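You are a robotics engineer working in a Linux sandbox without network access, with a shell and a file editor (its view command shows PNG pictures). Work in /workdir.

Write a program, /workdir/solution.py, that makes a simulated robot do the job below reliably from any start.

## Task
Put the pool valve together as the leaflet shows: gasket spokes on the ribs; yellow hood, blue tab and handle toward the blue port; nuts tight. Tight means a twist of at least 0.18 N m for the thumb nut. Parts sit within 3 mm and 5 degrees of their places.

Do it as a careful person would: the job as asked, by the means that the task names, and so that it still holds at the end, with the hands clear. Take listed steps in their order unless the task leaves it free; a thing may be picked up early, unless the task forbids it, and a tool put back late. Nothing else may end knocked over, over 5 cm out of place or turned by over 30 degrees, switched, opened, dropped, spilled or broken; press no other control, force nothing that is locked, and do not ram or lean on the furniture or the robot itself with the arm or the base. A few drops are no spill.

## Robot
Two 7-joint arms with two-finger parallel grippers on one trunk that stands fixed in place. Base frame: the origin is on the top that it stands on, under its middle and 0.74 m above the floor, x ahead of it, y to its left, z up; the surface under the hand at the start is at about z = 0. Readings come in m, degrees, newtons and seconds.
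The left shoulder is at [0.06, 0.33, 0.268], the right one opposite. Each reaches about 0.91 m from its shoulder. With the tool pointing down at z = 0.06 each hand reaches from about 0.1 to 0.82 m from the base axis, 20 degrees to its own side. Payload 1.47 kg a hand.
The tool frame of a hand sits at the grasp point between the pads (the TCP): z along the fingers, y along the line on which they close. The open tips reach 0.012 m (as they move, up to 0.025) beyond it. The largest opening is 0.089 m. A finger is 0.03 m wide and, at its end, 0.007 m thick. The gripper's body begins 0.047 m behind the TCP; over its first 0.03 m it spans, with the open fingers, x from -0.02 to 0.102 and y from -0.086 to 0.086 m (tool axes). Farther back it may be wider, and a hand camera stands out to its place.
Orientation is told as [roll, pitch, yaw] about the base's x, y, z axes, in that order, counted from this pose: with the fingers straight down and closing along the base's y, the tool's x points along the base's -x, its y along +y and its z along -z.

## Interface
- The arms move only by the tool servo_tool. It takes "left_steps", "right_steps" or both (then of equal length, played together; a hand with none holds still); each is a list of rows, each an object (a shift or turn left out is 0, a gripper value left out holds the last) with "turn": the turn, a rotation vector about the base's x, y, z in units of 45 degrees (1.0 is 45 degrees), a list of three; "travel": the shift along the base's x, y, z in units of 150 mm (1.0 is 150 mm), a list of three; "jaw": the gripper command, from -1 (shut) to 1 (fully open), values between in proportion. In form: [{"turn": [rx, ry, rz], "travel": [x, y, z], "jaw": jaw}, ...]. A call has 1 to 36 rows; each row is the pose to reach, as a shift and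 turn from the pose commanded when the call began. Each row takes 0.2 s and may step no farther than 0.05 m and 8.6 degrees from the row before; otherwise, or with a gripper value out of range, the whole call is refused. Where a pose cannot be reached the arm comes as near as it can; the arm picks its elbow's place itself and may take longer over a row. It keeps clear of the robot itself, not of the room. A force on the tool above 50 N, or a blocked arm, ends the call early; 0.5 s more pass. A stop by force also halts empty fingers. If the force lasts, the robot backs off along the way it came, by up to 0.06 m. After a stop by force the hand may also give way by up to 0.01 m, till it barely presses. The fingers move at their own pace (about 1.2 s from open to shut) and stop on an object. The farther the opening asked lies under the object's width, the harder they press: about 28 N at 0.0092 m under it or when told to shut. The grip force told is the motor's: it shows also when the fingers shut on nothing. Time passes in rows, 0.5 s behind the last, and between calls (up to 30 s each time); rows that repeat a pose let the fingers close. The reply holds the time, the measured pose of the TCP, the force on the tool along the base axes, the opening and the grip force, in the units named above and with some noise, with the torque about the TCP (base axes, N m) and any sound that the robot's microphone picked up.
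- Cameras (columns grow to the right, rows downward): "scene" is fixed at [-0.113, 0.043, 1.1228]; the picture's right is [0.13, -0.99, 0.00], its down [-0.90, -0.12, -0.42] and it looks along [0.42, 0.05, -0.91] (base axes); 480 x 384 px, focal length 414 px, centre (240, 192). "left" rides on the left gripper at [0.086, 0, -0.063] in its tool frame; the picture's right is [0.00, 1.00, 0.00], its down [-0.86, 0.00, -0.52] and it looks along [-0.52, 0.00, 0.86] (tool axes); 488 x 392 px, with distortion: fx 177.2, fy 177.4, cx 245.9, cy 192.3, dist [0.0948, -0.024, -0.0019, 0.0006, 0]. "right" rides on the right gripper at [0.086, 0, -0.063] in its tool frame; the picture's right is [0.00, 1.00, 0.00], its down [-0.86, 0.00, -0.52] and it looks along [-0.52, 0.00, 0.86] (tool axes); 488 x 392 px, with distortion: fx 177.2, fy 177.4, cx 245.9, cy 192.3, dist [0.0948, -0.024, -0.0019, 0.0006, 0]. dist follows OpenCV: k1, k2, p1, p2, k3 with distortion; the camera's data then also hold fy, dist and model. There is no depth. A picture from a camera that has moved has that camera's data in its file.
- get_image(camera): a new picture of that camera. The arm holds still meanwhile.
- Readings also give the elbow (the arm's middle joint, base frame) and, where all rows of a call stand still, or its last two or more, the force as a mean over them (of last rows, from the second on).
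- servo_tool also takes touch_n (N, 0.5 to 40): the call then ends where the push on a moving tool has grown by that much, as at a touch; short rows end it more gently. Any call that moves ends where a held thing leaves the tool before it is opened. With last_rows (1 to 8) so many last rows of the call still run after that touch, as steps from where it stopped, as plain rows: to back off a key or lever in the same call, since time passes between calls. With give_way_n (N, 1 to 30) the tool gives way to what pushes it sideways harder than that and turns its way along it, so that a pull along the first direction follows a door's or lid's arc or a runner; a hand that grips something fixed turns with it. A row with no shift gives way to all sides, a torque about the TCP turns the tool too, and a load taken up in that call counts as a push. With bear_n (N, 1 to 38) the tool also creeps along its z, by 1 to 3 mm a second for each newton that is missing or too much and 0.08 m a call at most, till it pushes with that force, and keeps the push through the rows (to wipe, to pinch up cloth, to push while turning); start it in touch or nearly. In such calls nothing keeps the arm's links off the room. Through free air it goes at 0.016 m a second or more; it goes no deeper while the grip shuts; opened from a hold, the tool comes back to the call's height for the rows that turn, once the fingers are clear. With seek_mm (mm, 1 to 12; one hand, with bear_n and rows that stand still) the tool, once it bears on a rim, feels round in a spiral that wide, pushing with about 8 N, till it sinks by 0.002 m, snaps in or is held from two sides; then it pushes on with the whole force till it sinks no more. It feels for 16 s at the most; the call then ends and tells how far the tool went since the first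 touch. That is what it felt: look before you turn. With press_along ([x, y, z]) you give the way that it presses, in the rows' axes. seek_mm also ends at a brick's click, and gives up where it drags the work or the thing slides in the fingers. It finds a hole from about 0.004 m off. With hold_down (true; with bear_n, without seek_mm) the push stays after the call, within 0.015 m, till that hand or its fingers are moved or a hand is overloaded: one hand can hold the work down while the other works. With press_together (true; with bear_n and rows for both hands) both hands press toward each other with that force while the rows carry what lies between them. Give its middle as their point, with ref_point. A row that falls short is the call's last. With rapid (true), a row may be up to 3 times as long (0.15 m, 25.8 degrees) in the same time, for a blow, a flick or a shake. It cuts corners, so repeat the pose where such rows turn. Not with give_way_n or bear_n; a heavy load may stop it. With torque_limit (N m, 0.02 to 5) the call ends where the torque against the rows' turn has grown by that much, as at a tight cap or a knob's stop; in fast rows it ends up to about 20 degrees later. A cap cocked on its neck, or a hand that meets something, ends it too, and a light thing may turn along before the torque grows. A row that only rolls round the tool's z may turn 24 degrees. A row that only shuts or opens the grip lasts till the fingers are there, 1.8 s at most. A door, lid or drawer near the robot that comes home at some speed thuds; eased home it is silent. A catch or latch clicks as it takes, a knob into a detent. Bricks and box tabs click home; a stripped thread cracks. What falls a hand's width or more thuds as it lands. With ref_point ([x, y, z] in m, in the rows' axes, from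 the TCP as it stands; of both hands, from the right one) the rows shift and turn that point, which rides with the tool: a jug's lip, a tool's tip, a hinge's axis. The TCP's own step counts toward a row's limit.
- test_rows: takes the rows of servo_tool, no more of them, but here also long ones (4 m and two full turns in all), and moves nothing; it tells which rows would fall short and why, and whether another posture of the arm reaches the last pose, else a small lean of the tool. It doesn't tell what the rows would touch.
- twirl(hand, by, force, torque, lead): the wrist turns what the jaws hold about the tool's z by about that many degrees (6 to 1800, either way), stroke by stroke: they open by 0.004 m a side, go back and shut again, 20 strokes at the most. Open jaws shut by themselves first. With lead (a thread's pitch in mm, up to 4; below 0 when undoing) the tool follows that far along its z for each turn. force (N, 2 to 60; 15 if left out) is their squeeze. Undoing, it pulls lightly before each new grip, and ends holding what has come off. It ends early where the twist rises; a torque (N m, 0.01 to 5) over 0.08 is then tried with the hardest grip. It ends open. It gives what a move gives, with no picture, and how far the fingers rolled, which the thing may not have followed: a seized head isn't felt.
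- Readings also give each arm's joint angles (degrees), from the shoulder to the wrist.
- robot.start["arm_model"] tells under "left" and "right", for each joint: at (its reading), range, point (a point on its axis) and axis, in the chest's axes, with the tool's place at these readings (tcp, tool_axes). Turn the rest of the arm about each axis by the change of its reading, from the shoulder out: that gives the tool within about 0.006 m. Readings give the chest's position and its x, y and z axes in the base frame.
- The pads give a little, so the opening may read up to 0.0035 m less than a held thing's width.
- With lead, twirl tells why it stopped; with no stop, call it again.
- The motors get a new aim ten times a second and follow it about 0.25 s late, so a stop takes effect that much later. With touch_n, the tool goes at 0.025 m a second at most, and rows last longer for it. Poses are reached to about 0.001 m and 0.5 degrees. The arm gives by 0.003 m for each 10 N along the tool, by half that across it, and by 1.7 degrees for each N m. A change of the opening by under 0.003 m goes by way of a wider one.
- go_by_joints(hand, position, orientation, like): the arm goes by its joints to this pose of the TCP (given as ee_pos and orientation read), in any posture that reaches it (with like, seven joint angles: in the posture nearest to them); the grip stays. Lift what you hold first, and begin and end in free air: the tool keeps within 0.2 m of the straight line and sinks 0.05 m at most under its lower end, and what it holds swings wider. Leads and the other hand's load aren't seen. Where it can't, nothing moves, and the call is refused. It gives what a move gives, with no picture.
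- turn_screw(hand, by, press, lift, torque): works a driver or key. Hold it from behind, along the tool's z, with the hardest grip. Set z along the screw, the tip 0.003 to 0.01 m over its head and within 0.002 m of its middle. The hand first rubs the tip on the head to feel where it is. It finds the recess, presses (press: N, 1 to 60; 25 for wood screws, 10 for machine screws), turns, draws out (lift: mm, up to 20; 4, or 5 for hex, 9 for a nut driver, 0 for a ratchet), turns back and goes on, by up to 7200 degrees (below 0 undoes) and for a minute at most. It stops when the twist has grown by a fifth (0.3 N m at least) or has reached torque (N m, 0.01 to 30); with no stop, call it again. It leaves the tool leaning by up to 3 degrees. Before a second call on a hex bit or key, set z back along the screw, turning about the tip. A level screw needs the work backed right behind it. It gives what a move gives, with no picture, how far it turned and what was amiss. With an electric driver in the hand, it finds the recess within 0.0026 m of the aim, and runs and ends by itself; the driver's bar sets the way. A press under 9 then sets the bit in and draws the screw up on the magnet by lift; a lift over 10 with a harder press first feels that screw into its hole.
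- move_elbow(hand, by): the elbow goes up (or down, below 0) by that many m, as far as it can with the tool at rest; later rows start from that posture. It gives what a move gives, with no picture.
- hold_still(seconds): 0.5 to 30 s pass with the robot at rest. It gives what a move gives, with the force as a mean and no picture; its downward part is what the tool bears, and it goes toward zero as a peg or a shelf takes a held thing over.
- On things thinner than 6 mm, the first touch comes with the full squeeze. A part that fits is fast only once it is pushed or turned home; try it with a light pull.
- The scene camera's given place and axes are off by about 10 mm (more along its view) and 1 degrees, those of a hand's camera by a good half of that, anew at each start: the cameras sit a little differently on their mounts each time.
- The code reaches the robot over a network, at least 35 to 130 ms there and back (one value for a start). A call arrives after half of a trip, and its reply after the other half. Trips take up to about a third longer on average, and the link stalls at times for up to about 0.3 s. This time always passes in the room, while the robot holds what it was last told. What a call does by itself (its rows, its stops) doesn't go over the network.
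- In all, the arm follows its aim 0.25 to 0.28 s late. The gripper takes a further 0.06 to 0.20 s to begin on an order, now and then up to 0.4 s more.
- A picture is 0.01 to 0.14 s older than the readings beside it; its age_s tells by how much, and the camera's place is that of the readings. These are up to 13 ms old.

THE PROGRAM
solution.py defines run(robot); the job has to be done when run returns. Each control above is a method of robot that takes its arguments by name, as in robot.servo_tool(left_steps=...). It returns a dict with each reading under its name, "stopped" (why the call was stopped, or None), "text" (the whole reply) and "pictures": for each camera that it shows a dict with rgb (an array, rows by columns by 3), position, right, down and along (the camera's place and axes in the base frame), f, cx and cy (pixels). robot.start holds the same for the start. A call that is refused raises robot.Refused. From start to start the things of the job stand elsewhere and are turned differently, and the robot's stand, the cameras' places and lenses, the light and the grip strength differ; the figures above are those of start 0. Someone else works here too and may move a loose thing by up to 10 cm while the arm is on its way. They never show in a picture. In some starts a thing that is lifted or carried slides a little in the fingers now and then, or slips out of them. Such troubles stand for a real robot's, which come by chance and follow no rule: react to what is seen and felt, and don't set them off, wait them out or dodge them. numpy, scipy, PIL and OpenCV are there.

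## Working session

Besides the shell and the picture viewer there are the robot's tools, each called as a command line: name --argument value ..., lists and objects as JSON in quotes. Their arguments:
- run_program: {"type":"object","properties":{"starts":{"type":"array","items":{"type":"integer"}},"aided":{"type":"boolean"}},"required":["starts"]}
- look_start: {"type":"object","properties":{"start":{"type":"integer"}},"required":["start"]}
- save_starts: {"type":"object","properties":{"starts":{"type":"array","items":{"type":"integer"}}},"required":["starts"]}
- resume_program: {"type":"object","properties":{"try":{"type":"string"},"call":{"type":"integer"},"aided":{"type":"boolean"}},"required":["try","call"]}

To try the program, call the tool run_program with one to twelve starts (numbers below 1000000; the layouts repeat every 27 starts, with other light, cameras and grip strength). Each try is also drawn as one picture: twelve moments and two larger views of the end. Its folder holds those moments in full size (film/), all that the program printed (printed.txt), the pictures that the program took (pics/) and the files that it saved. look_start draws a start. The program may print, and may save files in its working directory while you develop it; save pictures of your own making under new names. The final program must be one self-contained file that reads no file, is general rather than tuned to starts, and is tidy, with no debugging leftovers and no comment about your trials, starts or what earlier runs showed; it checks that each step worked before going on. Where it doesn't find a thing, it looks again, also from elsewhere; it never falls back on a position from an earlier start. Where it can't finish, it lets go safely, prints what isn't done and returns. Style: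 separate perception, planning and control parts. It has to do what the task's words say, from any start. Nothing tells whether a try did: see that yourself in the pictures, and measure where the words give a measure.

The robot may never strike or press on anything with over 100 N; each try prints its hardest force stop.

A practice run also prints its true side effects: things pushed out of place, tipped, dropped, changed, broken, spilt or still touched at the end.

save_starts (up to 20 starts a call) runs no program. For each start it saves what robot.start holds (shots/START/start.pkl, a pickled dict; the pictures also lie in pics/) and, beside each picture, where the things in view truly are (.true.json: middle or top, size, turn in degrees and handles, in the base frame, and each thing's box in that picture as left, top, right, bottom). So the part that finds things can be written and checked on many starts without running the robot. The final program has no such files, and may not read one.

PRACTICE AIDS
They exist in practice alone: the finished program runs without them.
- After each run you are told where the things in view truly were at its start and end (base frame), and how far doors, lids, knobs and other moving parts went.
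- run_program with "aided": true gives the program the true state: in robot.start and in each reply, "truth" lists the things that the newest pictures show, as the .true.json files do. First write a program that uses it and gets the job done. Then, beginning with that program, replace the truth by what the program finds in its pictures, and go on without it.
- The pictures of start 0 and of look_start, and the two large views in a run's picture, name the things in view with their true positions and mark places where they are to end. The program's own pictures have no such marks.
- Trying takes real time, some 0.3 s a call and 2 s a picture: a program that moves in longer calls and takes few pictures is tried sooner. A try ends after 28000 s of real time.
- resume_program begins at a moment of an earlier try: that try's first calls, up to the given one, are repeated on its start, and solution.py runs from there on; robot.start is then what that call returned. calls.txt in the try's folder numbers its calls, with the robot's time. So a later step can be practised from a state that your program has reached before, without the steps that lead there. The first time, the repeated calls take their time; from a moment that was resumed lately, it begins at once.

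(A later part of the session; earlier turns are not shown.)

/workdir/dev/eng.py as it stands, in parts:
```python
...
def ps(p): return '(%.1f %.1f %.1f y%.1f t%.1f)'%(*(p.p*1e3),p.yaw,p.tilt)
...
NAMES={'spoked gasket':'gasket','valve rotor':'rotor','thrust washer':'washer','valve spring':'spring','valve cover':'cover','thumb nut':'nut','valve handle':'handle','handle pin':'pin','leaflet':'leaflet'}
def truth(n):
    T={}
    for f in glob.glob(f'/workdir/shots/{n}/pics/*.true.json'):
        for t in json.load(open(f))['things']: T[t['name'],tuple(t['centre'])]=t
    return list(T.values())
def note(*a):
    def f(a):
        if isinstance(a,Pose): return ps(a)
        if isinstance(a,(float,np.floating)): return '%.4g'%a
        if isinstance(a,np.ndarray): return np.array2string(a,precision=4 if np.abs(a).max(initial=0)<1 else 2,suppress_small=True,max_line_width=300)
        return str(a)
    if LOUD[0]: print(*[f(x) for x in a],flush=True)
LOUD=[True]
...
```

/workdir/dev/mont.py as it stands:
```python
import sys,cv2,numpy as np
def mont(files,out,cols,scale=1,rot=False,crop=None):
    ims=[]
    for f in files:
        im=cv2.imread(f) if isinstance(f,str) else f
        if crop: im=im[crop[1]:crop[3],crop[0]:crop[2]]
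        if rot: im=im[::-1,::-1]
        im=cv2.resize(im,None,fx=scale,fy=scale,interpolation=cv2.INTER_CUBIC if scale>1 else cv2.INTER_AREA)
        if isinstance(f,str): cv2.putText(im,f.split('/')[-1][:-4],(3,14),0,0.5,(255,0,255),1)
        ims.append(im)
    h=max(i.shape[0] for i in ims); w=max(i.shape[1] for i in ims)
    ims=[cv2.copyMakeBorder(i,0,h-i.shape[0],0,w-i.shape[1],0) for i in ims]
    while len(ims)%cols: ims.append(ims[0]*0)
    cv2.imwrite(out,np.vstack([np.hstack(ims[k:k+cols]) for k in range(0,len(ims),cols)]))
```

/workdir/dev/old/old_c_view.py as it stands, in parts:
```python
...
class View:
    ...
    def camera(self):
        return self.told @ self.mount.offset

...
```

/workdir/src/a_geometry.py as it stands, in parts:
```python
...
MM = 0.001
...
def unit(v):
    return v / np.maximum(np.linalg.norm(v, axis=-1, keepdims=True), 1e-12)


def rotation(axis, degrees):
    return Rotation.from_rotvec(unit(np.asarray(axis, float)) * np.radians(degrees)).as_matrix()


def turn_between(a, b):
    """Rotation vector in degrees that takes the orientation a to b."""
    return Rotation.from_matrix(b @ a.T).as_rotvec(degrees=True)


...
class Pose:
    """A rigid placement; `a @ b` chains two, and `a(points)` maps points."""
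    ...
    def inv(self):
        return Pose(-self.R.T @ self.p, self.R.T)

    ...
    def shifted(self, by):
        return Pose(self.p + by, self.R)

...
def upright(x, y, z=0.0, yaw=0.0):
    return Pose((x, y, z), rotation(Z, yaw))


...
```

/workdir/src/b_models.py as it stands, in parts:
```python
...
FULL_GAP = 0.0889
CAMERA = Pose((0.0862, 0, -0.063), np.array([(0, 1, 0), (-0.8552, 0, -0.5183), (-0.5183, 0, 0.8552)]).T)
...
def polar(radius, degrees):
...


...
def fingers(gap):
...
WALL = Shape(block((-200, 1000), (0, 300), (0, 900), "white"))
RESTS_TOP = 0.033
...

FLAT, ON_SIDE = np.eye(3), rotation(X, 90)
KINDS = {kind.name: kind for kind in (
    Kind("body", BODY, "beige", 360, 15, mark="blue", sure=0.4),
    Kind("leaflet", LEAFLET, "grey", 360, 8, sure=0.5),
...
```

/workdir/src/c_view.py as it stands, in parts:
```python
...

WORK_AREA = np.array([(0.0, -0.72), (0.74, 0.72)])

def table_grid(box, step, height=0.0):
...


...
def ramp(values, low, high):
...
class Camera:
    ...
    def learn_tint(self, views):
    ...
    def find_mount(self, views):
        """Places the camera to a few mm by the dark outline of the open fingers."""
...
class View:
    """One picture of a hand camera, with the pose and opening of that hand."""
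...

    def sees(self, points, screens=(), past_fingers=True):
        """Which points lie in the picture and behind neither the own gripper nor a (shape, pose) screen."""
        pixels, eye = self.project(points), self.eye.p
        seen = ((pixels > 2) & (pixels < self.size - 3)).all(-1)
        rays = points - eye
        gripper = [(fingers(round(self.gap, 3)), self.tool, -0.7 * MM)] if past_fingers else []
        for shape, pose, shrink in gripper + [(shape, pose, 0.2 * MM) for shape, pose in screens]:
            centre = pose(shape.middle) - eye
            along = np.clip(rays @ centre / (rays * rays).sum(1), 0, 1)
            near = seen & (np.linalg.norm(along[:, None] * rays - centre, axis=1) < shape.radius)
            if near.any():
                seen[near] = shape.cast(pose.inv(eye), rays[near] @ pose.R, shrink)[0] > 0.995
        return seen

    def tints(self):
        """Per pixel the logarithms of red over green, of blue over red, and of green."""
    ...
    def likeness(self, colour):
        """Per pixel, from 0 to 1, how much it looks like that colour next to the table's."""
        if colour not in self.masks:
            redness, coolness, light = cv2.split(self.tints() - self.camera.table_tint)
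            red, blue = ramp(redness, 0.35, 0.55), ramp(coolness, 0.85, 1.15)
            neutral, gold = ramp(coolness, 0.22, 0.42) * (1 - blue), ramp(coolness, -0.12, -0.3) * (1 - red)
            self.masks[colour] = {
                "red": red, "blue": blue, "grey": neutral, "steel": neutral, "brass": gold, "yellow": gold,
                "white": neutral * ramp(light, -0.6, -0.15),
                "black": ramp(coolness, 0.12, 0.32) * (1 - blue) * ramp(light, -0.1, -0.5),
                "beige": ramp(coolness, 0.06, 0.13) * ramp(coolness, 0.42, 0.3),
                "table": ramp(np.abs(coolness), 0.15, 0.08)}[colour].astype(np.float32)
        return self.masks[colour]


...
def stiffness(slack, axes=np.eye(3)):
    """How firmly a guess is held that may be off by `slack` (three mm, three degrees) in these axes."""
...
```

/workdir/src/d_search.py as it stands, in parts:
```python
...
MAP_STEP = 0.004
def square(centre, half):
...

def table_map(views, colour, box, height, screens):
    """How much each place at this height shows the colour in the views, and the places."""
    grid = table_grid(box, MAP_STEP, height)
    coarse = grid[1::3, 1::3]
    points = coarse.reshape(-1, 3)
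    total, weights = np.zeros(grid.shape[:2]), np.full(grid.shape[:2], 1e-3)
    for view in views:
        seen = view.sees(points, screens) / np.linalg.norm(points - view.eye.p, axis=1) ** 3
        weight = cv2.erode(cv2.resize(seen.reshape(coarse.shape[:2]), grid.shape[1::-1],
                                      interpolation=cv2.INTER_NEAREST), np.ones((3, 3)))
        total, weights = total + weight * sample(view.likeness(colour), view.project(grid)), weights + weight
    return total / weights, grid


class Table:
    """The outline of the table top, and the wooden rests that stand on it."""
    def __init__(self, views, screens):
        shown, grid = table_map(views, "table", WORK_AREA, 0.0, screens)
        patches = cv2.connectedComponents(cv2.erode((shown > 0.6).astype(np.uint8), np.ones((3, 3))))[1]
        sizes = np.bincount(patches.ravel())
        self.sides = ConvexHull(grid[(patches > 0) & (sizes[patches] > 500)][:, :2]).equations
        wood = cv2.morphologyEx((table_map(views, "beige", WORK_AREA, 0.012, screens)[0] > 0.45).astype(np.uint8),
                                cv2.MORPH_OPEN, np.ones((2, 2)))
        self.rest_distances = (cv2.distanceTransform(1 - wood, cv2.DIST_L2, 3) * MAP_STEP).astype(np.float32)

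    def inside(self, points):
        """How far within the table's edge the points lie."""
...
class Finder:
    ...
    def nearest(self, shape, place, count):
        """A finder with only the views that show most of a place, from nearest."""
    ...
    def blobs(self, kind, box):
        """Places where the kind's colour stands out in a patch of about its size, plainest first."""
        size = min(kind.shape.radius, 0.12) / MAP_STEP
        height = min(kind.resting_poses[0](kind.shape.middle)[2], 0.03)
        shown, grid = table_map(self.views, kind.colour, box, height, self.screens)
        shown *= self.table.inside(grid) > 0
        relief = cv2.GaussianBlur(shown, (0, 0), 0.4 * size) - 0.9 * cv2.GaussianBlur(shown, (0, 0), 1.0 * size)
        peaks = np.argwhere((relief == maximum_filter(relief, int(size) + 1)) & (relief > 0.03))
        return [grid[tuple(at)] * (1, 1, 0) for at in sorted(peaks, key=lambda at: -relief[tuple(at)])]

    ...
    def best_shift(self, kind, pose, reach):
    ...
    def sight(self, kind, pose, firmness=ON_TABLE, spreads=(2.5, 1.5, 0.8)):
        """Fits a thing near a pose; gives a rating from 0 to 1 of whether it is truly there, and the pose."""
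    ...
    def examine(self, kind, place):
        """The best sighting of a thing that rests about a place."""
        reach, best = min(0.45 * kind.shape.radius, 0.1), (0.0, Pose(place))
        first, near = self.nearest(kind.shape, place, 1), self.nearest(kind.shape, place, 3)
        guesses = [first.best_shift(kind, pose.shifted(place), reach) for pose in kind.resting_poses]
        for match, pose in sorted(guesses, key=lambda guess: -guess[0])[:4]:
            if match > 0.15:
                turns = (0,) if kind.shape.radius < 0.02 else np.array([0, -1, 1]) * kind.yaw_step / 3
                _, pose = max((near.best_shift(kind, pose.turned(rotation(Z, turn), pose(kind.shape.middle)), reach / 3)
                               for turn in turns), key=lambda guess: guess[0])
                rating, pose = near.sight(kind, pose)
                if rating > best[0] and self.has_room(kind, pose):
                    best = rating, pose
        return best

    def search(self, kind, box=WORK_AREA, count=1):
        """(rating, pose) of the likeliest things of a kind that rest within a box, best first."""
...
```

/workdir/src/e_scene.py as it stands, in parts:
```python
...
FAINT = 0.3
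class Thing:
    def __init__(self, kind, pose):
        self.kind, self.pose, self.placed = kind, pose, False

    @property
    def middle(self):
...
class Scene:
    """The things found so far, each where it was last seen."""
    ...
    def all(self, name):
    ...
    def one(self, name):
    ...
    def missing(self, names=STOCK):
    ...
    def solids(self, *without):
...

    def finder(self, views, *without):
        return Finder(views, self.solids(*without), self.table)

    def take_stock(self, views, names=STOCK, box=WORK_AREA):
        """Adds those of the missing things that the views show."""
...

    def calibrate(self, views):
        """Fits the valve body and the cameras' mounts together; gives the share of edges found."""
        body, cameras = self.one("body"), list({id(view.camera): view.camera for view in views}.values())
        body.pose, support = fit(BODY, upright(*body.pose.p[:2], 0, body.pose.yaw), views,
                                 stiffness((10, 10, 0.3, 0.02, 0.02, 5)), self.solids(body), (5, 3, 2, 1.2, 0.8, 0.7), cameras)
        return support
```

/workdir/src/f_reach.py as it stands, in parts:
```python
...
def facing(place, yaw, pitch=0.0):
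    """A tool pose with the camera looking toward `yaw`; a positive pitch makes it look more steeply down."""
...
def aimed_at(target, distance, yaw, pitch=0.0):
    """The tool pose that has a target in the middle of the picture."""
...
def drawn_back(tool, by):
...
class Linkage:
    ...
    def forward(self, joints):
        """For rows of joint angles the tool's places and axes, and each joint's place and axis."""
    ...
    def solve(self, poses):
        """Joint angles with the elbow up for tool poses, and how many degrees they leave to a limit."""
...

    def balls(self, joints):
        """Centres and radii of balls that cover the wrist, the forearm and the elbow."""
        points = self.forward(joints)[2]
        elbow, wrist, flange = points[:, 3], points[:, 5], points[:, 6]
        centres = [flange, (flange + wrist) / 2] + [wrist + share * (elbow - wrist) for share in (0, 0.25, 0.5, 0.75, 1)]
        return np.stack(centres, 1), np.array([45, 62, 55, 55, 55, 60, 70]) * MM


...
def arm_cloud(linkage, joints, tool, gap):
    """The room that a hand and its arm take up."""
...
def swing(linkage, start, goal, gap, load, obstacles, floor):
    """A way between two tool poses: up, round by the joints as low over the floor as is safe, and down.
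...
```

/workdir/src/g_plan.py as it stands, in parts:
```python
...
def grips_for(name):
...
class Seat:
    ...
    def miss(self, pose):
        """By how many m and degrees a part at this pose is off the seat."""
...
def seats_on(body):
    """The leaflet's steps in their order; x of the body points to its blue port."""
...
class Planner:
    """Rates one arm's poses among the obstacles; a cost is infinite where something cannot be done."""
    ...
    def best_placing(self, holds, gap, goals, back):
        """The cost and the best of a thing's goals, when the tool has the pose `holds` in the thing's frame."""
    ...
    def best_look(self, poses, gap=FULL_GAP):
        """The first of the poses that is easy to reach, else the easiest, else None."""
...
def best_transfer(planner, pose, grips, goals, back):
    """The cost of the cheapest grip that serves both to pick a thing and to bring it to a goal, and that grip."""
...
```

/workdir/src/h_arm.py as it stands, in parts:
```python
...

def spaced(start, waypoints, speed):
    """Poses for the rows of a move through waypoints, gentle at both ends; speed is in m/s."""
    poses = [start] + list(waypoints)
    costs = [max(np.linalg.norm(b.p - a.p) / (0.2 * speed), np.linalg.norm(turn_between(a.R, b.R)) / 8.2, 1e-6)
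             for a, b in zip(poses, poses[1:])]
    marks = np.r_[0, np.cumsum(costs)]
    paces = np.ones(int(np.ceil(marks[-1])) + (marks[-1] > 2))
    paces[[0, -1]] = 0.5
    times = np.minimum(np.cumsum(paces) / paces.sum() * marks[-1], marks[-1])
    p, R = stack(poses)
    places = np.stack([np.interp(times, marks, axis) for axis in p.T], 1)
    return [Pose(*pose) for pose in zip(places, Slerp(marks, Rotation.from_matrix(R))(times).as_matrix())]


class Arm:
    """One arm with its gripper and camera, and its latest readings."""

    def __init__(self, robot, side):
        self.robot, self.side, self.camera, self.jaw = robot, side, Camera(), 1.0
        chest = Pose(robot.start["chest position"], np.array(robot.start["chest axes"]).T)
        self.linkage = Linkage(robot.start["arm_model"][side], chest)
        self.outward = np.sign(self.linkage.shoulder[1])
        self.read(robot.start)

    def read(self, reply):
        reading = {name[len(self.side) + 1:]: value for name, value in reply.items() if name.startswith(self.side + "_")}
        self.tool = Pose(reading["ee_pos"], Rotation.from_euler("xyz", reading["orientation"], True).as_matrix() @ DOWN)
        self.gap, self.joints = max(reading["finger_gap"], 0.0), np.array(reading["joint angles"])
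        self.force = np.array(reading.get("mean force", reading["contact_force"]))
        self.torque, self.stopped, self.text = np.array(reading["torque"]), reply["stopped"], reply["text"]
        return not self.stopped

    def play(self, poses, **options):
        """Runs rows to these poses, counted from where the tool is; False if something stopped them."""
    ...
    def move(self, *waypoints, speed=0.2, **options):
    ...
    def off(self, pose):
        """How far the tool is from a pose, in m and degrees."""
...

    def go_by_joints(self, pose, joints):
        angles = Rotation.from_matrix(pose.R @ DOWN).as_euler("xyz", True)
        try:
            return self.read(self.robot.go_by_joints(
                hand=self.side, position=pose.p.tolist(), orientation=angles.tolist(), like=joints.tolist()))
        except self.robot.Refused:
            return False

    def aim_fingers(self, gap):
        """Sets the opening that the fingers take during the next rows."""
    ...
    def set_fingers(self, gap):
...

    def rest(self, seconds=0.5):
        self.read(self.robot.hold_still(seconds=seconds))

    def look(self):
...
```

```bash
cd /workdir; python3 - <<'EOF'
p='src/h_arm.py'; s=open(p).read()
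s=s.replace('''def spaced(''','''class Setback(Exception):
    """A step went wrong in a way that a fresh look and another try may mend."""


def spaced(''')
s=s.replace('''    """One arm with its gripper and camera, and its latest readings."""
''','''    """One arm with its gripper and camera, its latest readings and what it holds."""
''')
s=s.replace('''        self.outward = np.sign(self.linkage.shoulder[1])
''','''        self.outward = np.sign(self.linkage.shoulder[1])
        self.held = self.holds = self.grip = None
''')
s=s.replace('''        return not self.stopped

    def play''','''        if self.held:
            self.held.pose = self.tool @ self.holds.inv
            if self.gap < 0.3 * self.grip.width:
                thing, self.held = self.held, None
                thing.astray = True
                raise Setback(f"the {thing.kind.name} slipped out of the fingers")
        return not self.stopped

    def play''')
s=s.replace('''    def go_by_joints(''','''    def settle(self, pose, within=0.4 * MM):
        """Corrects what is left of the way to a pose."""
        for _ in range(3):
            shift, turn = self.off(pose)
            if shift > within or turn > 0.35:
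                self.move(pose, speed=0.05)
        note("  settled", self.tool.p - pose.p, turn_between(pose.R, self.tool.R))

    def go_by_joints(''')
s=s.replace('''    def rest(self''','''    def clasp(self, thing, grip):
        """Shuts the fingers on a thing, which they centre between them; False if it is not there."""
        self.set_fingers(0.0)
        note("  clasp", thing.kind.name, self.gap, grip.width, self.force)
        if not -4.5 * MM < self.gap - grip.width < 2.5 * MM:
            return False
        holds = thing.pose.inv @ self.tool
        self.held, self.grip, self.holds = thing, grip, holds @ Pose(Y * holds.inv(grip.point)[1])
        return True

    def let_go(self):
        self.held = None
        self.set_fingers(self.grip.opening)

    def rest(self''')
open(p,'w').write(s)
p='src/e_scene.py'; s=open(p).read()
s=s.replace('''        self.kind, self.pose, self.placed = kind, pose, False
''','''        self.kind, self.pose, self.placed, self.astray, self.bad_grips = kind, pose, False, False, []
''')
s=s.replace('''    def finder(self''','''    def walls(self):
        """Bounds at the table's two ends, beyond which other furniture may stand."""
        if not self.table:
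            return []
        low, high = self.table.span
        return [(WALL, upright(0, high + 0.015)), (WALL, upright(0, low - 0.315))]

    def finder(self''')
open(p,'w').write(s)
p='src/d_search.py'; s=open(p).read()
s=s.replace('''        self.sides = ConvexHull(grid[(patches > 0) & (sizes[patches] > 500)][:, :2]).equations
''','''        top = grid[(patches > 0) & (sizes[patches] > 500)][:, :2]
        self.sides, self.span = ConvexHull(top).equations, (top[:, 1].min(), top[:, 1].max())
''')
open(p,'w').write(s)
p='src/c_view.py'; s=open(p).read()
s=s.replace("[(0.0, -0.72), (0.74, 0.72)]","[(0.0, -0.84), (0.74, 0.84)]")
open(p,'w').write(s)
EOF
cat > src/i_workplace.py <<'EOF'

# ======================================================================================
# Control: both arms, and looking about
# ======================================================================================


class Unfinished(Exception):
    """The job cannot go on."""


class Workplace:
    """Moves the arms among the things, and keeps the scene up to date."""

    def __init__(self, robot):
        self.robot = robot
        self.arms = [Arm(robot, side) for side in ("left", "right")]
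        self.scene = Scene([arm.linkage.shoulder for arm in self.arms])

    def other(self, arm):
        return self.arms[arm is self.arms[0]]

    def station(self, arm, heading, radius, height=0.3):
        """A pose on a circle round the arm's base, looking back toward it."""
        heading *= arm.outward
        return facing((*(arm.linkage.shoulder[:2] + polar(radius, heading)), height), heading + 180, 5)

    def parking(self, arm):
        poses = [self.station(arm, heading, 0.25) for heading in range(60, -31, -15)]
        return next((pose for pose in poses if self.scene.table.inside((pose @ CAMERA).p) > 0.1), poses[-1])

    def planner(self, arm, *without):
        """A planner for one arm, with the other one parked."""
        other = self.other(arm)
        parked = self.parking(other)
        cloud = arm_cloud(other.linkage, other.linkage.solve([parked])[0][0], parked, FULL_GAP)
        return Planner(arm.linkage, self.scene.solids(*without) + self.scene.walls() + [cloud], self.scene.table)

    def travel(self, arm, goal, alone=True):
        """Swings a hand to a pose in free air; if it is to work alone, the other arm parks first."""
        other = self.other(arm)
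        if alone and other.off(self.parking(other))[0] > 0.03:
            self.travel(other, self.parking(other), alone=False)
        obstacles = self.scene.solids(arm.held) + self.scene.walls() + [
            arm_cloud(other.linkage, other.joints, other.tool, other.gap)]
        load = arm.holds.inv(arm.held.kind.shape.corners[::3]) if arm.held else np.zeros((0, 3))
        way, joints = swing(arm.linkage, arm.tool, goal, arm.gap if arm.held else FULL_GAP, load, obstacles, RESTS_TOP)
        if arm.linkage.posture_gap(arm.joints, joints[0]) > 1 and not arm.held:
            arm.move(way[0])
            if arm.go_by_joints(way[-2].shifted(Z * max(0, 0.25 - way[-2].p[2])), joints[1]):
                way = way[-2:]
        arm.move(*way, speed=0.24)
        note("travel", arm.side, goal, np.round(arm.off(goal), 4), arm.joints.round(), joints[1].round(), arm.stopped)
        shift, turn = arm.off(goal)
        if shift > 0.008 or turn > 4:
            raise Setback(f"the {arm.side} arm did not get to its pose")

    def look_from(self, arm, poses, alone=True):
        """A list with the view from the easiest of some poses; empty if the arm gets to none."""
        pose = self.planner(arm).best_look(poses)
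        if pose is None:
            return []
        arm.aim_fingers(FULL_GAP)
        try:
            self.travel(arm, pose, alone)
        except Setback:
            return []
        return [arm.look()]

    def sweep(self):
        """Views of the whole table; each hand goes outward only as far as it has seen the table reach."""
        views = []
        for arm in sorted(self.arms, key=lambda arm: arm.outward * arm.tool.p[1]):
            own = [View(self.robot.start["pictures"][arm.side], arm.camera, arm.tool, arm.gap)]
            for heading in (-30, 5, 40):
                pose = self.station(arm, heading, 0.4)
                if heading < 0 or self.scene.table.inside((pose @ CAMERA).p) > 0.12:
                    self.travel(arm, pose, alone=False)
                    own.append(arm.look())
                    arm.camera.find_mount(own)
                    arm.camera.learn_tint(own)
                    self.scene.table = Table(views + own, self.scene.solids())
            views += own
            self.travel(arm, self.parking(arm), alone=False)
        return views

    def circle(self, arm, centre):
        """Near views of a place from four sides."""
        out = centre - arm.linkage.shoulder
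        heading, views = np.degrees(np.arctan2(out[1], out[0])) + 180, []
        for turn, pitch in ((135, 0), (45, -15), (-45, 10), (-135, 25))[::int(arm.outward)]:
            views += self.look_from(arm, [aimed_at(centre, 0.19, heading + turn * share, tip)
                                          for share in (1, 1.15) for tip in (pitch, 15, 30)])
        return views

    def survey(self):
        """Finds the valve body, sets the cameras right by it, and finds the parts."""
        scene, views = self.scene, self.sweep()
        scene.take_stock(views, ("leaflet", "body"))
        centre = scene.one("body").pose((0, 0, 0.07))
        close = [view for arm in self.arms[::-1] for view in self.circle(arm, centre)]
        note("calibrated", scene.calibrate(close), scene.one("body").pose)
        views += close
        scene.table = Table(views, scene.solids())
        scene.take_stock(views)

    def track(self, thing, view):
        """Finds a thing anew in a near view, also if it was moved; gives how far it is from where it was."""
        kind, before = thing.kind, thing.middle
        finder = self.scene.finder([view], thing)
        best = finder.sight(kind, finder.best_shift(kind, thing.pose, 0.008)[1])
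        note("  track", kind.name, *best)
        if best[0] < kind.sure:
            best = max([best] + finder.search(kind, square(before, 0.13)), key=lambda sighting: sighting[0])
            note("  searched", kind.name, *best)
        if best[0] < FAINT:
            thing.astray = True
            raise Setback(f"the {kind.name} is not where it was seen")
        thing.pose = kind.canonical(best[1])
        return np.linalg.norm(thing.middle - before)

    def close_in(self, arm, thing, grip):
        """Looks at a thing from two sides over its grip; False if it turns out to lie elsewhere."""
        over = drawn_back(thing.pose @ grip.tool, HOVER)
        j7 = arm.linkage.solve([over])[0][0, 6]
        views = self.look_from(arm, [over @ upright(0, 0, -0.01, -turn * np.sign(j7 + 1e-6)) for turn in (80, 55, -80, -55)
                                     if abs(abs(j7) - turn) < 165])
        if views and self.track(thing, views[0]) > 0.015:
            return False
        arm.aim_fingers(FULL_GAP)
        self.travel(arm, drawn_back(thing.pose @ grip.tool, HOVER))
        views.append(arm.look())
        if self.track(thing, views[-1]) > 0.008:
            return False
        rating, pose = self.scene.finder(views, thing).sight(thing.kind, thing.pose, stiffness((8, 8, 8, 8, 8, 15)))
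        note("  close", thing.kind.name, rating, pose)
        thing.pose = thing.kind.canonical(pose)
        return rating > FAINT

    def regard(self, arm):
        """Corrects by a look how the held thing sits in the fingers."""
        thing, view = arm.held, arm.look()
        rating, pose = self.scene.finder([view], thing).sight(
            thing.kind, thing.pose, stiffness((1.5, 0.3, 1.0, 0.7, 2, 0.7), arm.tool.R), (4, 2.5, 1.5, 0.8))
        note("  regard", thing.kind.name, rating, (pose.p - thing.pose.p) @ arm.tool.R * 1e3, turn_between(thing.pose.R, pose.R) @ arm.tool.R)
        thing.pose, arm.holds = pose, pose.inv @ arm.tool
EOF
cat > src/j_job.py <<'EOF'

# ======================================================================================
# Control: the job
# ======================================================================================

THREAD_PITCH = 1.0
NUT_TORQUE = 0.26
HEADROOM = 0.025


class Fitter:
    """Takes the parts one by one and fits them to the valve."""

    def __init__(self, robot):
        self.robot, self.place = robot, Workplace(robot)
        self.scene = self.place.scene

    def choose(self, thing, goals, back):
        """The cost, the arm and the grip by which a thing best gets to one of its goals."""
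        options = []
        for arm in self.place.arms:
            grips = [grip for grip in grips_for(thing.kind.name) if (arm, grip) not in thing.bad_grips]
            cost, grip = best_transfer(self.place.planner(arm, thing), thing.pose, grips, goals, back)
            options.append((cost + np.linalg.norm(thing.middle - arm.tool.p) / 2, arm, grip))
        note("choose", thing.kind.name, thing.pose, [(round(cost, 2), arm.side) for cost, arm, _ in options])
        return min(options, key=lambda option: option[0])

    def pick(self, arm, thing, grip):
        goal = thing.pose @ grip.tool
        arm.aim_fingers(grip.opening)
        arm.move(drawn_back(goal, HOVER - 0.01), speed=0.01)
        arrived = arm.move(drawn_back(goal, 0.012), touch_n=4)
        if arrived:
            arm.settle(drawn_back(goal, 0.012), 0.6 * MM)
            arm.move(goal, touch_n=4)
        note("  at grip", (arm.tool.p - goal.p) * 1e3, arm.stopped)
        if arm.off(goal)[0] > 2.5 * MM or not arm.clasp(thing, grip):
            thing.bad_grips.append((arm, grip))
            raise Setback(f"the fingers missed the {thing.kind.name}")
        lowest = thing.pose(thing.kind.shape.corners)[:, 2].min()
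        arm.move(arm.tool.shifted(0.01 * Z), arm.tool.shifted(Z * max(0.03, RESTS_TOP + HEADROOM - lowest)), speed=0.08)

    def line_up(self, arm, seat):
        """Brings the held part to the start of its way in; gives the pose that it is to reach."""
        before = -seat.way * seat.run
        cost, goal = self.place.planner(arm, arm.held).best_placing(
            arm.holds, arm.grip.opening, [pose.shifted(seat.drop * Z) for pose in seat.poses], before)
        self.place.travel(arm, goal.shifted(before + HEADROOM * Z) @ arm.holds)
        self.place.regard(arm)
        arm.move(goal.shifted(before) @ arm.holds, speed=0.05)
        arm.settle(goal.shifted(before) @ arm.holds)
        return goal

    def insert(self, arm, seat, goal):
        for _ in range(4):
            left = (goal.p - arm.held.pose.p) @ seat.way
            arm.move(goal.shifted(seat.way * 0.002 * (not seat.drop)) @ arm.holds, touch_n=5)
            left = (goal.p - arm.held.pose.p) @ seat.way
            note("  insert", left, (arm.held.pose.p - goal.p) * 1e3, arm.force, arm.stopped)
            if left < 0.005 or seat.kind.name == "nut":
                return
            arm.play([arm.tool], bear_n=8, seek_mm=3, press_along=seat.way.tolist())
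            note("  seek", (arm.held.pose.p - goal.p) * 1e3, arm.text[-300:])
        raise Unfinished(f"the {seat.kind.name} does not go in")

    def screw(self, arm):
        arm.held = None
        for _ in range(4):
            arm.read(self.robot.twirl(hand=arm.side, by=1800, force=15, torque=NUT_TORQUE, lead=THREAD_PITCH))
            note("  twirl", arm.tool, arm.gap, arm.stopped, arm.text[-300:])
            if arm.stopped:
                break

    def withdraw(self, arm):
        arm.move(arm.tool.shifted(Z * max(0.03, 0.195 - arm.tool.p[2])), speed=0.1)

    def inspect(self, arm, thing, seat):
        arm.set_fingers(FULL_GAP)
        rating, pose = self.scene.finder([arm.look()], thing).sight(thing.kind, thing.pose, stiffness((1.5, 1.5, 4, 2, 2, 5)))
        note("INSPECT", thing.kind.name, rating, pose, seat.miss(pose))
        thing.pose, thing.placed = pose, True

    def fit_part(self, seat):
        thing = min((thing for thing in self.scene.all(seat.kind.name) if not thing.placed),
                    key=lambda thing: np.linalg.norm(thing.middle - seat.pose.p))
        goals = [pose.shifted(seat.drop * Z) for pose in seat.poses]
        while True:
            cost, arm, grip = self.choose(thing, goals, -seat.way * seat.run)
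            if self.place.close_in(arm, thing, grip):
                break
        self.pick(arm, thing, grip)
        self.insert(arm, seat, self.line_up(arm, seat))
        if seat.kind.name == "nut":
            self.screw(arm)
            thing.pose = seat.pose
        else:
            arm.let_go()
        self.withdraw(arm)
        self.inspect(arm, thing, seat)

    def assemble(self):
        self.place.survey()
        for seat in seats_on(self.scene.one("body").pose):
            self.fit_part(seat)


def run(robot):
    Fitter(robot).assemble()
EOF
python3 - <<'EOF'
p='/workdir/src/f_reach.py'; s=open(p).read()
s=s.replace('''    def balls(self, joints):''','''    def posture_gap(self, first, second):
        """How unlike two postures at one tool pose are; above 1 the elbow or the wrist is wound otherwise."""
        elbows = self.forward(np.array([first, second]))[2][:, 3]
        return max(np.linalg.norm(elbows[0] - elbows[1]) / 0.1, np.abs(first - second)[4:].max() / 45)

    def balls(self, joints):''')
open(p,'w').write(s)
p='/workdir/src/b_models.py'; s=open(p).read()
s=s.replace('''

FLAT, ON_SIDE''','''
    def canonical(self, pose):
        """The same placement, told with z up where both ends are alike, and x level where a round thing lies."""
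        if self.name in ("gasket", "washer", "spring") and pose.tilt > 90:
            pose = pose @ Pose(2 * self.shape.middle[2] * Z, rotation(X, 180))
        if not self.period:
            axis = pose.R[:, 2]
            x = unit(np.cross(Z if abs(axis[2]) < 0.9 else Y, axis))
            pose = Pose(pose.p, np.c_[x, np.cross(axis, x), axis])
        return pose


FLAT, ON_SIDE''')
open(p,'w').write(s)
EOF
cd dev; cat > t4.py <<'EOF'
from eng import *
def survey_views(run):
    L=load(run); st=L[0][2]
    class R: start=st
    arms={s:Arm(R,s) for s in ('left','right')}
    V={s:[View(st['pictures'][s],a.camera,a.tool,a.gap)] for s,a in arms.items()}
    for nm,kw,r in L[1:]:
        if isinstance(r,str): continue
        if nm=='get_image':
            a=arms[kw['camera']]; V[a.side].append(View(r['pictures'][a.side],a.camera,a.tool,a.gap))
        else:
            for a in arms.values():
                if a.side+'_ee_pos' in r: a.read(r)
    return st,arms,V
if __name__=='__main__':
    st,arms,V=survey_views('008_start10')
    for s,a in arms.items(): a.camera.find_mount(V[s][:4]); a.camera.learn_tint(V[s][:4]); print(a.camera.table_tint,(CAMERA.inv@a.camera.mount).p*1e3)
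    ims=[]
    for s in V:
        for v in V[s][1:3]:
            t=v.tints()-v.camera.table_tint
            ims+=[v.image[::-1,::-1,::-1].astype(np.uint8),(cv2.merge([v.likeness('blue'),v.likeness('beige'),v.likeness('table')])[::-1,::-1]*255).astype(np.uint8)]
    mont(ims,'/tmp/a.png',4,0.8)
EOF
python3 t4.py
```

```text
[ 0.12 -0.52  4.9 ] [-0.5 -3.5 19. ]
[ 0.12 -0.58  5.02] [ 1.   3.5 -3. ]
```

View /tmp/a.png

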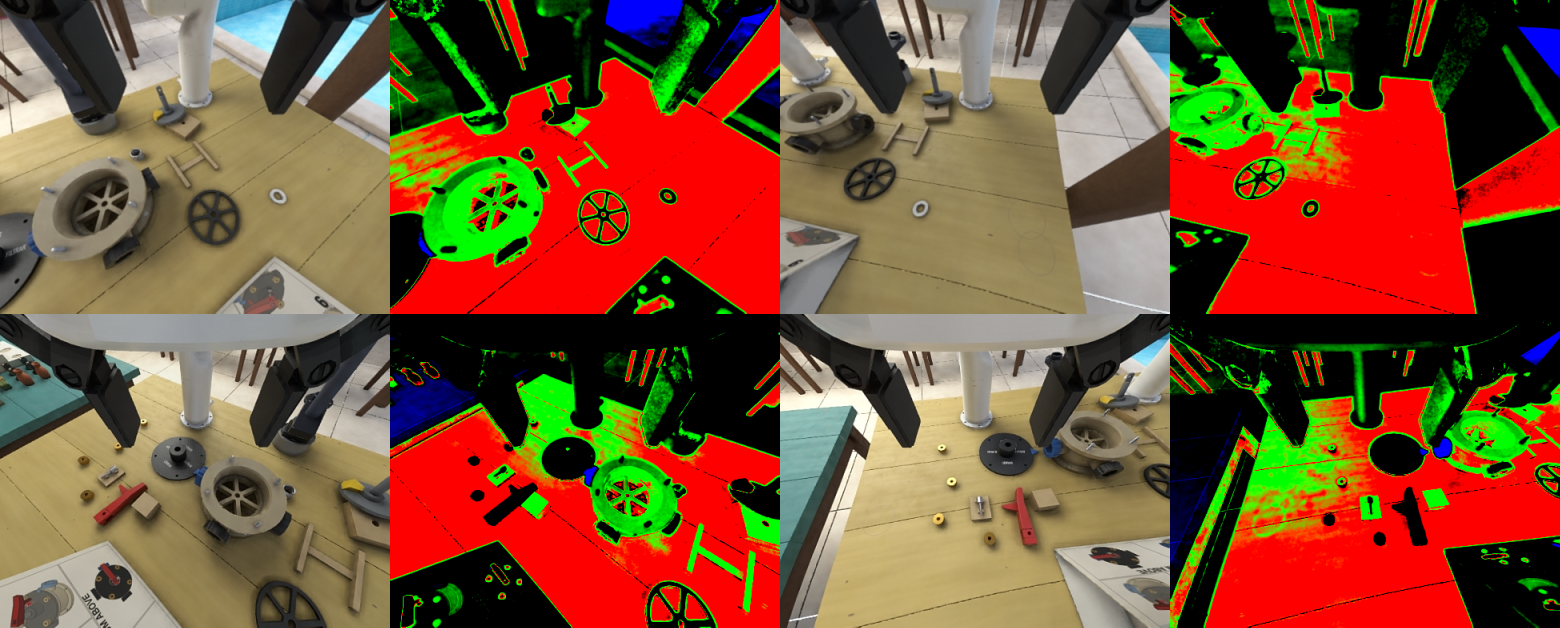

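```bash
cd /workdir/dev; cat > t5.py <<'EOF'
from t4 import *
ims=[]
for n in (10,5,18,11):
    st,arms,V=survey_views(f'008_start{n}')
    for s,a in arms.items(): a.camera.find_mount(V[s][:4]); a.camera.learn_tint(V[s][:4])
    for v in (V['left'][2],V['right'][1]):
        t=cv2.GaussianBlur(v.tints(),(0,0),0.8)-v.camera.table_tint
        g=lambda x,lo,hi: cv2.applyColorMap((ramp(x,lo,hi)*255).astype(np.uint8),cv2.COLORMAP_JET)[::-1,::-1]
        if n in (10,5) or v is V['left'][2]: ims+=[g(t[...,1],-0.2,0.5),g(t[...,0]+0.2*t[...,1],-0.1,0.15)]
mont(ims,'/tmp/a.png',4,0.8)
EOF
python3 t5.py
```

```text
(no output)
```

View /tmp/a.png

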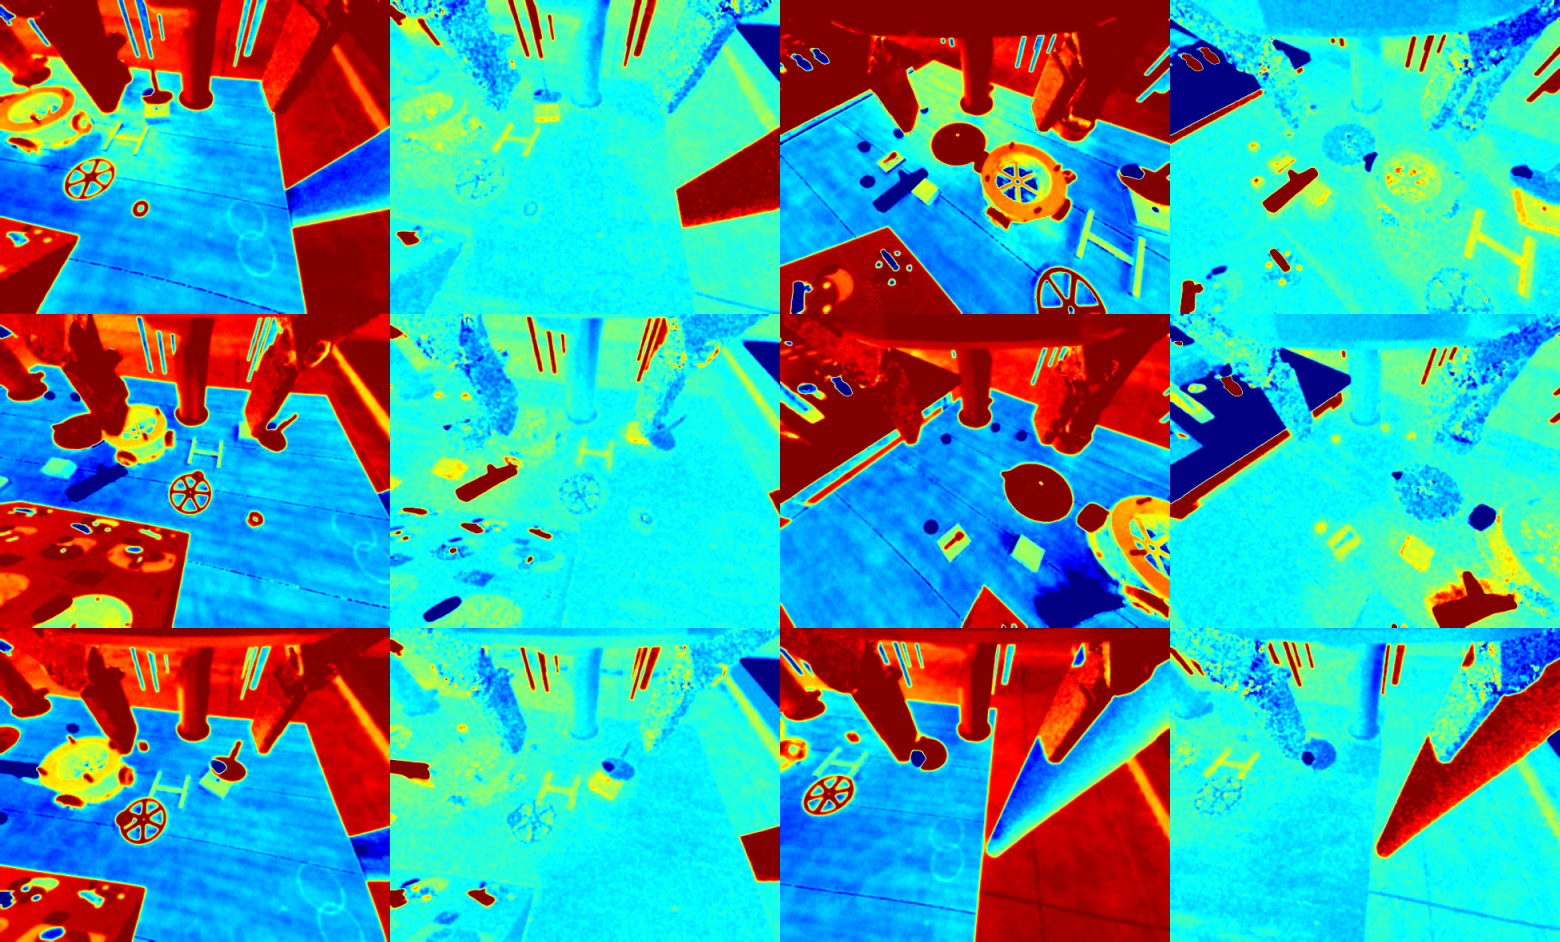

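```bash
cd /workdir; python3 - <<'EOF'
p='src/c_view.py'; s=open(p).read()
s=s.replace('''            red, blue = ramp(redness, 0.35, 0.55), ramp(coolness, 0.85, 1.15)
''','''            hue = cv2.GaussianBlur(redness + 0.2 * coolness, (0, 0), 1.0)
            red, blue = ramp(redness, 0.35, 0.55), ramp(coolness, 0.85, 1.15)
''')
s=s.replace('''                "beige": ramp(coolness, 0.06, 0.13) * ramp(coolness, 0.42, 0.3),
                "table": ramp(np.abs(coolness), 0.15, 0.08)}''','''                "beige": ramp(coolness + 2 * hue, 0.1, 0.2) * ramp(coolness, 0.46, 0.36),
                "wood": ramp(hue, 0.015, 0.035) * ramp(coolness, 0.03, 0.08) * ramp(coolness, 0.36, 0.28),
                "table": ramp(np.abs(coolness), 0.24, 0.16) * ramp(hue, 0.08, 0.05)}''')
s=s.replace('''    def sees(self, points, screens=(), past_fingers=True):
        """Which points lie in the picture and behind neither the own gripper nor a (shape, pose) screen."""''',
'''    def sees(self, points, screens=(), margin=0.0):
        """Which points lie in the picture and behind neither the own gripper nor a (shape, pose) screen."""''')
s=s.replace('''        gripper = [(fingers(round(self.gap, 3)), self.tool, -0.7 * MM)] if past_fingers else []
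        for shape, pose, shrink in gripper + [(shape, pose, 0.2 * MM) for shape, pose in screens]:''',
'''        gripper = fingers(round(self.gap, 3)), self.tool, -0.7 * MM - margin / 3
        for shape, pose, shrink in [gripper] + [(shape, pose, 0.2 * MM - margin) for shape, pose in screens]:''')
s=s.replace("axis=1) < shape.radius)","axis=1) < shape.radius + margin)")
open(p,'w').write(s)
p='src/d_search.py'; s=open(p).read()
s=s.replace("def table_map(views, colour, box, height, screens):","def table_map(views, colour, box, height, screens, margin=0.0):")
s=s.replace("seen = view.sees(points, screens) /","seen = view.sees(points, screens, margin) /")
s=s.replace('table_map(views, "beige", WORK_AREA, 0.012','table_map(views, "wood", WORK_AREA, 0.012')
s=s.replace("table_map(self.views, kind.colour, box, height, self.screens)","table_map(self.views, kind.colour, box, height, self.screens, 0.003)")
s=s.replace("shown *= self.table.inside(grid) > 0","shown *= self.table.inside(grid) > 0.03")
s=s.replace("first, near = self.nearest(kind.shape, place, 1),","first, near = self.nearest(kind.shape, place, 2 if kind.mark else 1),")
open(p,'w').write(s)
p='src/e_scene.py'; s=open(p).read()
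s=s.replace('''    def calibrate(''','''    def refit(self, thing, views):
        near = self.finder(views, thing).nearest(thing.kind.shape, thing.middle * (1, 1, 0), 6)
        thing.pose = near.sight(thing.kind, thing.pose, stiffness((15, 15, 0.5, 0.2, 0.2, 5)), (6, 4, 2.5, 1.5))[1]

    def calibrate(''')
open(p,'w').write(s)
p='src/i_workplace.py'; s=open(p).read()
s=s.replace('''        views += close
''','''        views += close
        for leaflet in scene.all("leaflet"):
            scene.refit(leaflet, views)
''')
open(p,'w').write(s)
EOF
cd dev; cat >> eng.py <<'EOF'
def all_truth(n):
    T={}
    for m in (n%27,n%27+27):
        for t in truth(m): T.setdefault((t['name'],tuple(np.round(t['centre'],2))),t)
    return list(T.values())
def compare(scene,n):
    T=all_truth(n); out=[]
    for th in scene.things:
        c=[t for t in T if NAMES.get(t['name'])==th.kind.name]
        if c:
            t=min(c,key=lambda t:np.linalg.norm(t['centre']-th.middle)); out.append('%s %.0f/%.0f'%(th.kind.name[:4],1e3*np.linalg.norm(t['centre']-th.middle),th.pose.tilt-t['tilt']))
    return ' '.join(out)+' MISSING '+str(scene.missing())
EOF
cat > t5.py <<'EOF'
from t4 import *
LOUD[0]='-v' in sys.argv
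ims=[]
for n in (10,5,18,11):
    t0=time.process_time()
    st,arms,V=survey_views(f'008_start{n}')
    for s,a in arms.items(): a.camera.find_mount(V[s][:4]); a.camera.learn_tint(V[s][:4])
    sc=Scene([a.linkage.shoulder for a in arms.values()]); views=V['left'][:4]+V['right'][:4]; close=V['left'][4:8]+V['right'][-4:] if n!=10 else []
    sc.table=Table(views,sc.solids()); sc.take_stock(views,('leaflet','body'))
    print(n,'body',ps(sc.one('body').pose),sc.table.span)
    if close: print(sc.calibrate(close),ps(sc.one('body').pose))
    views+=close; sc.refit(sc.one('leaflet'),views); sc.table=Table(views,sc.solids()); sc.take_stock(views)
    print(compare(sc,n),'cpu',time.process_time()-t0)
    m=table_map(views,'steel',WORK_AREA,0.01,[(t.kind.shape,t.pose) for t in sc.things if t.kind.name not in('pin','washer','spring')]+sc.fixtures,0.003)[0]
    ims.append((cv2.merge([m*255.,(sc.table.rest_distances==0)*255.,(sc.table.inside(table_grid(WORK_AREA,MAP_STEP))>0.03)*80.])).astype(np.uint8)[::-1,::-1])
mont(ims,'/tmp/a.png',2,1.6)
EOF
python3 t5.py -v | grep -v " 0 (" | awk '$1!="stock" || $3>0.2'
```

```text
stock leaflet 0.6 (639.3 -131.8 1.1 y-92.6 t4.6) False
stock leaflet 0.3 (162.2 -173.1 -3.6 y141.4 t0.6) False
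stock body 0.34 (288.4 -45.1 -1.9 y-152.5 t0.7) False
10 body (288.4 -45.1 -1.9 y-152.5 t0.7) (np.float64(-0.7119999999999999), np.float64(0.6120000000000013))
stock cover 0.54 (253.6 -259.1 -4.0 y79.4 t0.9) False
stock rotor 0.62 (100.6 207.3 18.0 y-109.0 t17.4) False
stock rotor 0.23 (591.4 132.8 50.1 y-82.5 t119.6) False
stock gasket 0.46 (427.9 126.3 1.6 y8.0 t0.2) False
stock gasket 0.3 (273.2 -327.5 11.9 y2.6 t1.2) False
stock handle 0.7 (498.4 -296.9 10.3 y174.5 t87.3) False
stock nut 0.43 (498.8 -372.2 -0.6 y2.8 t5.5) False
stock nut 0.41 (209.1 -468.6 16.8 y-0.1 t176.1) False
stock nut 0.39 (440.2 -485.6 14.9 y3.5 t170.5) False
stock nut 0.31 (337.2 -439.3 10.3 y40.9 t92.7) False
stock spring 0.56 (193.7 40.5 17.9 y-178.0 t87.6) False
stock pin 0.54 (188.9 -273.4 21.9 y-167.3 t91.7) False
stock spring 0.47 (53.0 -270.4 -5.5 y-10.6 t6.1) False
stock pin 0.41 (547.3 -79.7 6.0 y-178.1 t98.3) False
stock pin 0.4 (381.0 -39.0 18.8 y5.1 t97.7) False
stock pin 0.4 (198.0 56.1 25.4 y102.1 t90.2) True
stock spring 0.32 (377.0 -30.7 16.1 y48.5 t88.2) False
stock spring 0.28 (284.8 35.8 10.3 y178.5 t88.6) False
stock spring 0.26 (688.7 134.7 13.6 y34.0 t88.0) False
stock spring 0.25 (387.4 -53.4 16.0 y-47.9 t84.2) False
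stock washer 0.22 (40.6 -279.1 -8.5 y-3.5 t13.5) False
stock washer 0.21 (705.0 129.1 -0.5 y-0.7 t5.3) False
leaf 103/5 cove 8/1 roto 8/0 gask 2/0 hand 6/-3 nut 5/5 nut 6/176 nut 7/171 nut 7/93 spri 12/88 pin 262/2 MISSING ['washer'] cpu 26.004281211
stock leaflet 0.69 (576.1 178.4 -1.3 y-91.2 t1.6) False
stock leaflet 0.27 (170.7 96.0 1.4 y104.1 t1.5) False
stock body 0.54 (240.3 196.8 1.4 y-90.0 t1.0) False
5 body (240.3 196.8 1.4 y-90.0 t1.0) (np.float64(-0.45599999999999963), np.float64(0.8360000000000015))
0.5161081638998953 (240.0 200.0 -0.0 y-90.0 t0.0)
stock cover 0.68 (219.5 -9.2 -0.6 y-84.5 t0.4) False
stock rotor 0.65 (153.3 604.1 19.0 y177.8 t18.9) False
stock gasket 0.72 (387.7 386.9 2.9 y36.4 t3.7) False
stock gasket 0.26 (605.1 80.7 11.3 y-2.7 t0.6) False
stock handle 0.89 (424.1 102.3 12.6 y140.9 t89.8) False
stock nut 0.71 (60.1 -131.7 0.3 y22.9 t0.2) False
stock nut 0.65 (226.1 -336.8 1.5 y-11.1 t7.5) False
stock nut 0.65 (459.0 -175.5 -0.0 y-5.3 t3.2) False
stock nut 0.59 (81.9 -221.9 9.8 y-45.4 t83.7) False
stock nut 0.3 (400.3 125.5 11.2 y-45.1 t96.5) False
stock nut 0.26 (422.8 84.5 10.8 y-171.8 t88.0) False
stock nut 0.24 (352.1 155.9 14.2 y0.7 t179.3) False
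stock pin 0.85 (582.2 317.8 8.4 y133.8 t98.8) False
stock spring 0.74 (428.6 548.4 -0.3 y-1.6 t0.9) False
stock washer 0.49 (331.4 397.9 0.5 y0.7 t1.8) False
stock pin 0.33 (429.3 551.7 18.5 y-147.9 t91.4) True
stock washer 0.32 (425.2 550.0 9.4 y1.2 t2.8) True
stock washer 0.25 (617.2 46.8 0.7 y0.1 t1.1) False
stock washer 0.22 (661.9 -4.7 -3.7 y-3.3 t10.6) False
leaf 10/3 cove 1/0 roto 1/1 gask 0/1 hand 1/-0 nut 1/0 nut 3/8 nut 2/3 nut 3/84 pin 457/9 spri 1/1 wash 1/2 MISSING [] cpu 17.874595432999996
stock leaflet 0.64 (675.7 121.1 -0.4 y-90.7 t0.8) False
stock leaflet 0.31 (182.9 -410.0 2.4 y52.9 t0.7) False
stock body 0.45 (340.7 99.4 -0.4 y-90.1 t1.0) False
18 body (340.7 99.4 -0.4 y-90.1 t1.0) (np.float64(-0.5719999999999997), np.float64(0.7520000000000014))
0.452115090227145 (340.1 100.0 0.1 y-90.0 t0.0)
stock cover 0.83 (263.3 -322.1 0.8 y-23.5 t0.3) False
stock rotor 0.65 (245.8 470.3 19.0 y-64.9 t18.6) False
stock gasket 0.58 (440.4 270.0 8.4 y15.1 t3.1) False
stock handle 0.91 (367.1 -49.9 33.2 y-88.3 t0.8) False
stock nut 0.72 (152.4 -97.5 1.9 y0.2 t1.6) False
stock nut 0.69 (542.3 -382.0 0.8 y-0.7 t2.5) False
stock nut 0.67 (450.9 -159.8 -0.3 y-0.2 t1.6) False
stock nut 0.63 (492.1 -69.7 -1.7 y-3.9 t1.3) False
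stock spring 0.76 (610.5 305.6 20.3 y-177.9 t104.3) False
stock pin 0.66 (627.7 -87.5 7.8 y78.7 t91.6) False
stock washer 0.33 (626.7 330.4 4.6 y-4.8 t12.9) False
stock washer 0.32 (186.8 174.6 8.8 y1.9 t2.0) False
leaf 4/1 cove 1/0 roto 1/-0 gask 2/-4 hand 1/1 nut 4/2 nut 1/2 nut 1/2 nut 2/1 spri 444/104 pin 244/2 wash 207/6 MISSING [] cpu 15.714497893
stock leaflet 0.65 (639.9 -249.6 2.2 y-93.3 t1.9) False
stock leaflet 0.35 (-19.0 -559.5 -0.4 y50.5 t3.0) False
stock body 0.42 (286.6 -249.6 2.5 y-89.9 t0.7) False
11 body (286.6 -249.6 2.5 y-89.9 t0.7) (np.float64(-0.84), np.float64(0.40400000000000114))
0.42643458782935356 (289.9 -250.1 -0.1 y-90.1 t0.0)
stock cover 0.33 (82.8 -487.4 0.6 y-88.6 t0.3) False
stock rotor 0.7 (223.1 204.1 18.3 y-48.9 t16.3) False
stock gasket 0.59 (395.0 -7.8 9.4 y-4.5 t1.6) False
stock handle 0.76 (488.3 -233.0 6.2 y-148.2 t21.5) False
stock nut 0.74 (297.9 -451.8 0.2 y-6.1 t0.5) False
stock nut 0.68 (189.9 -360.8 0.5 y-4.8 t0.2) False
stock nut 0.67 (106.5 -627.8 0.3 y7.3 t1.0) False
stock nut 0.6 (482.9 -388.9 1.6 y-5.3 t0.8) False
stock pin 0.68 (596.9 -449.9 5.5 y76.6 t90.8) False
stock washer 0.67 (427.4 -163.8 0.3 y-3.1 t9.1) False
stock spring 0.66 (40.5 -474.0 -0.5 y-10.9 t1.8) False
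stock spring 0.65 (182.5 -68.3 -0.4 y22.8 t1.6) False
stock spring 0.61 (588.3 -441.6 10.1 y-87.8 t84.9) False
stock spring 0.54 (622.1 -434.8 7.3 y58.6 t96.7) False
stock spring 0.33 (593.6 -436.2 15.1 y93.1 t90.5) True
stock pin 0.26 (183.8 -75.1 20.1 y37.4 t87.3) False
leaf 3/1 cove 12/0 roto 3/0 gask 3/-4 hand 2/-0 nut 2/0 nut 1/0 nut 1/1 nut 3/1 pin 225/1 wash 0/9 spri 430/2 MISSING [] cpu 19.30014569400001
```

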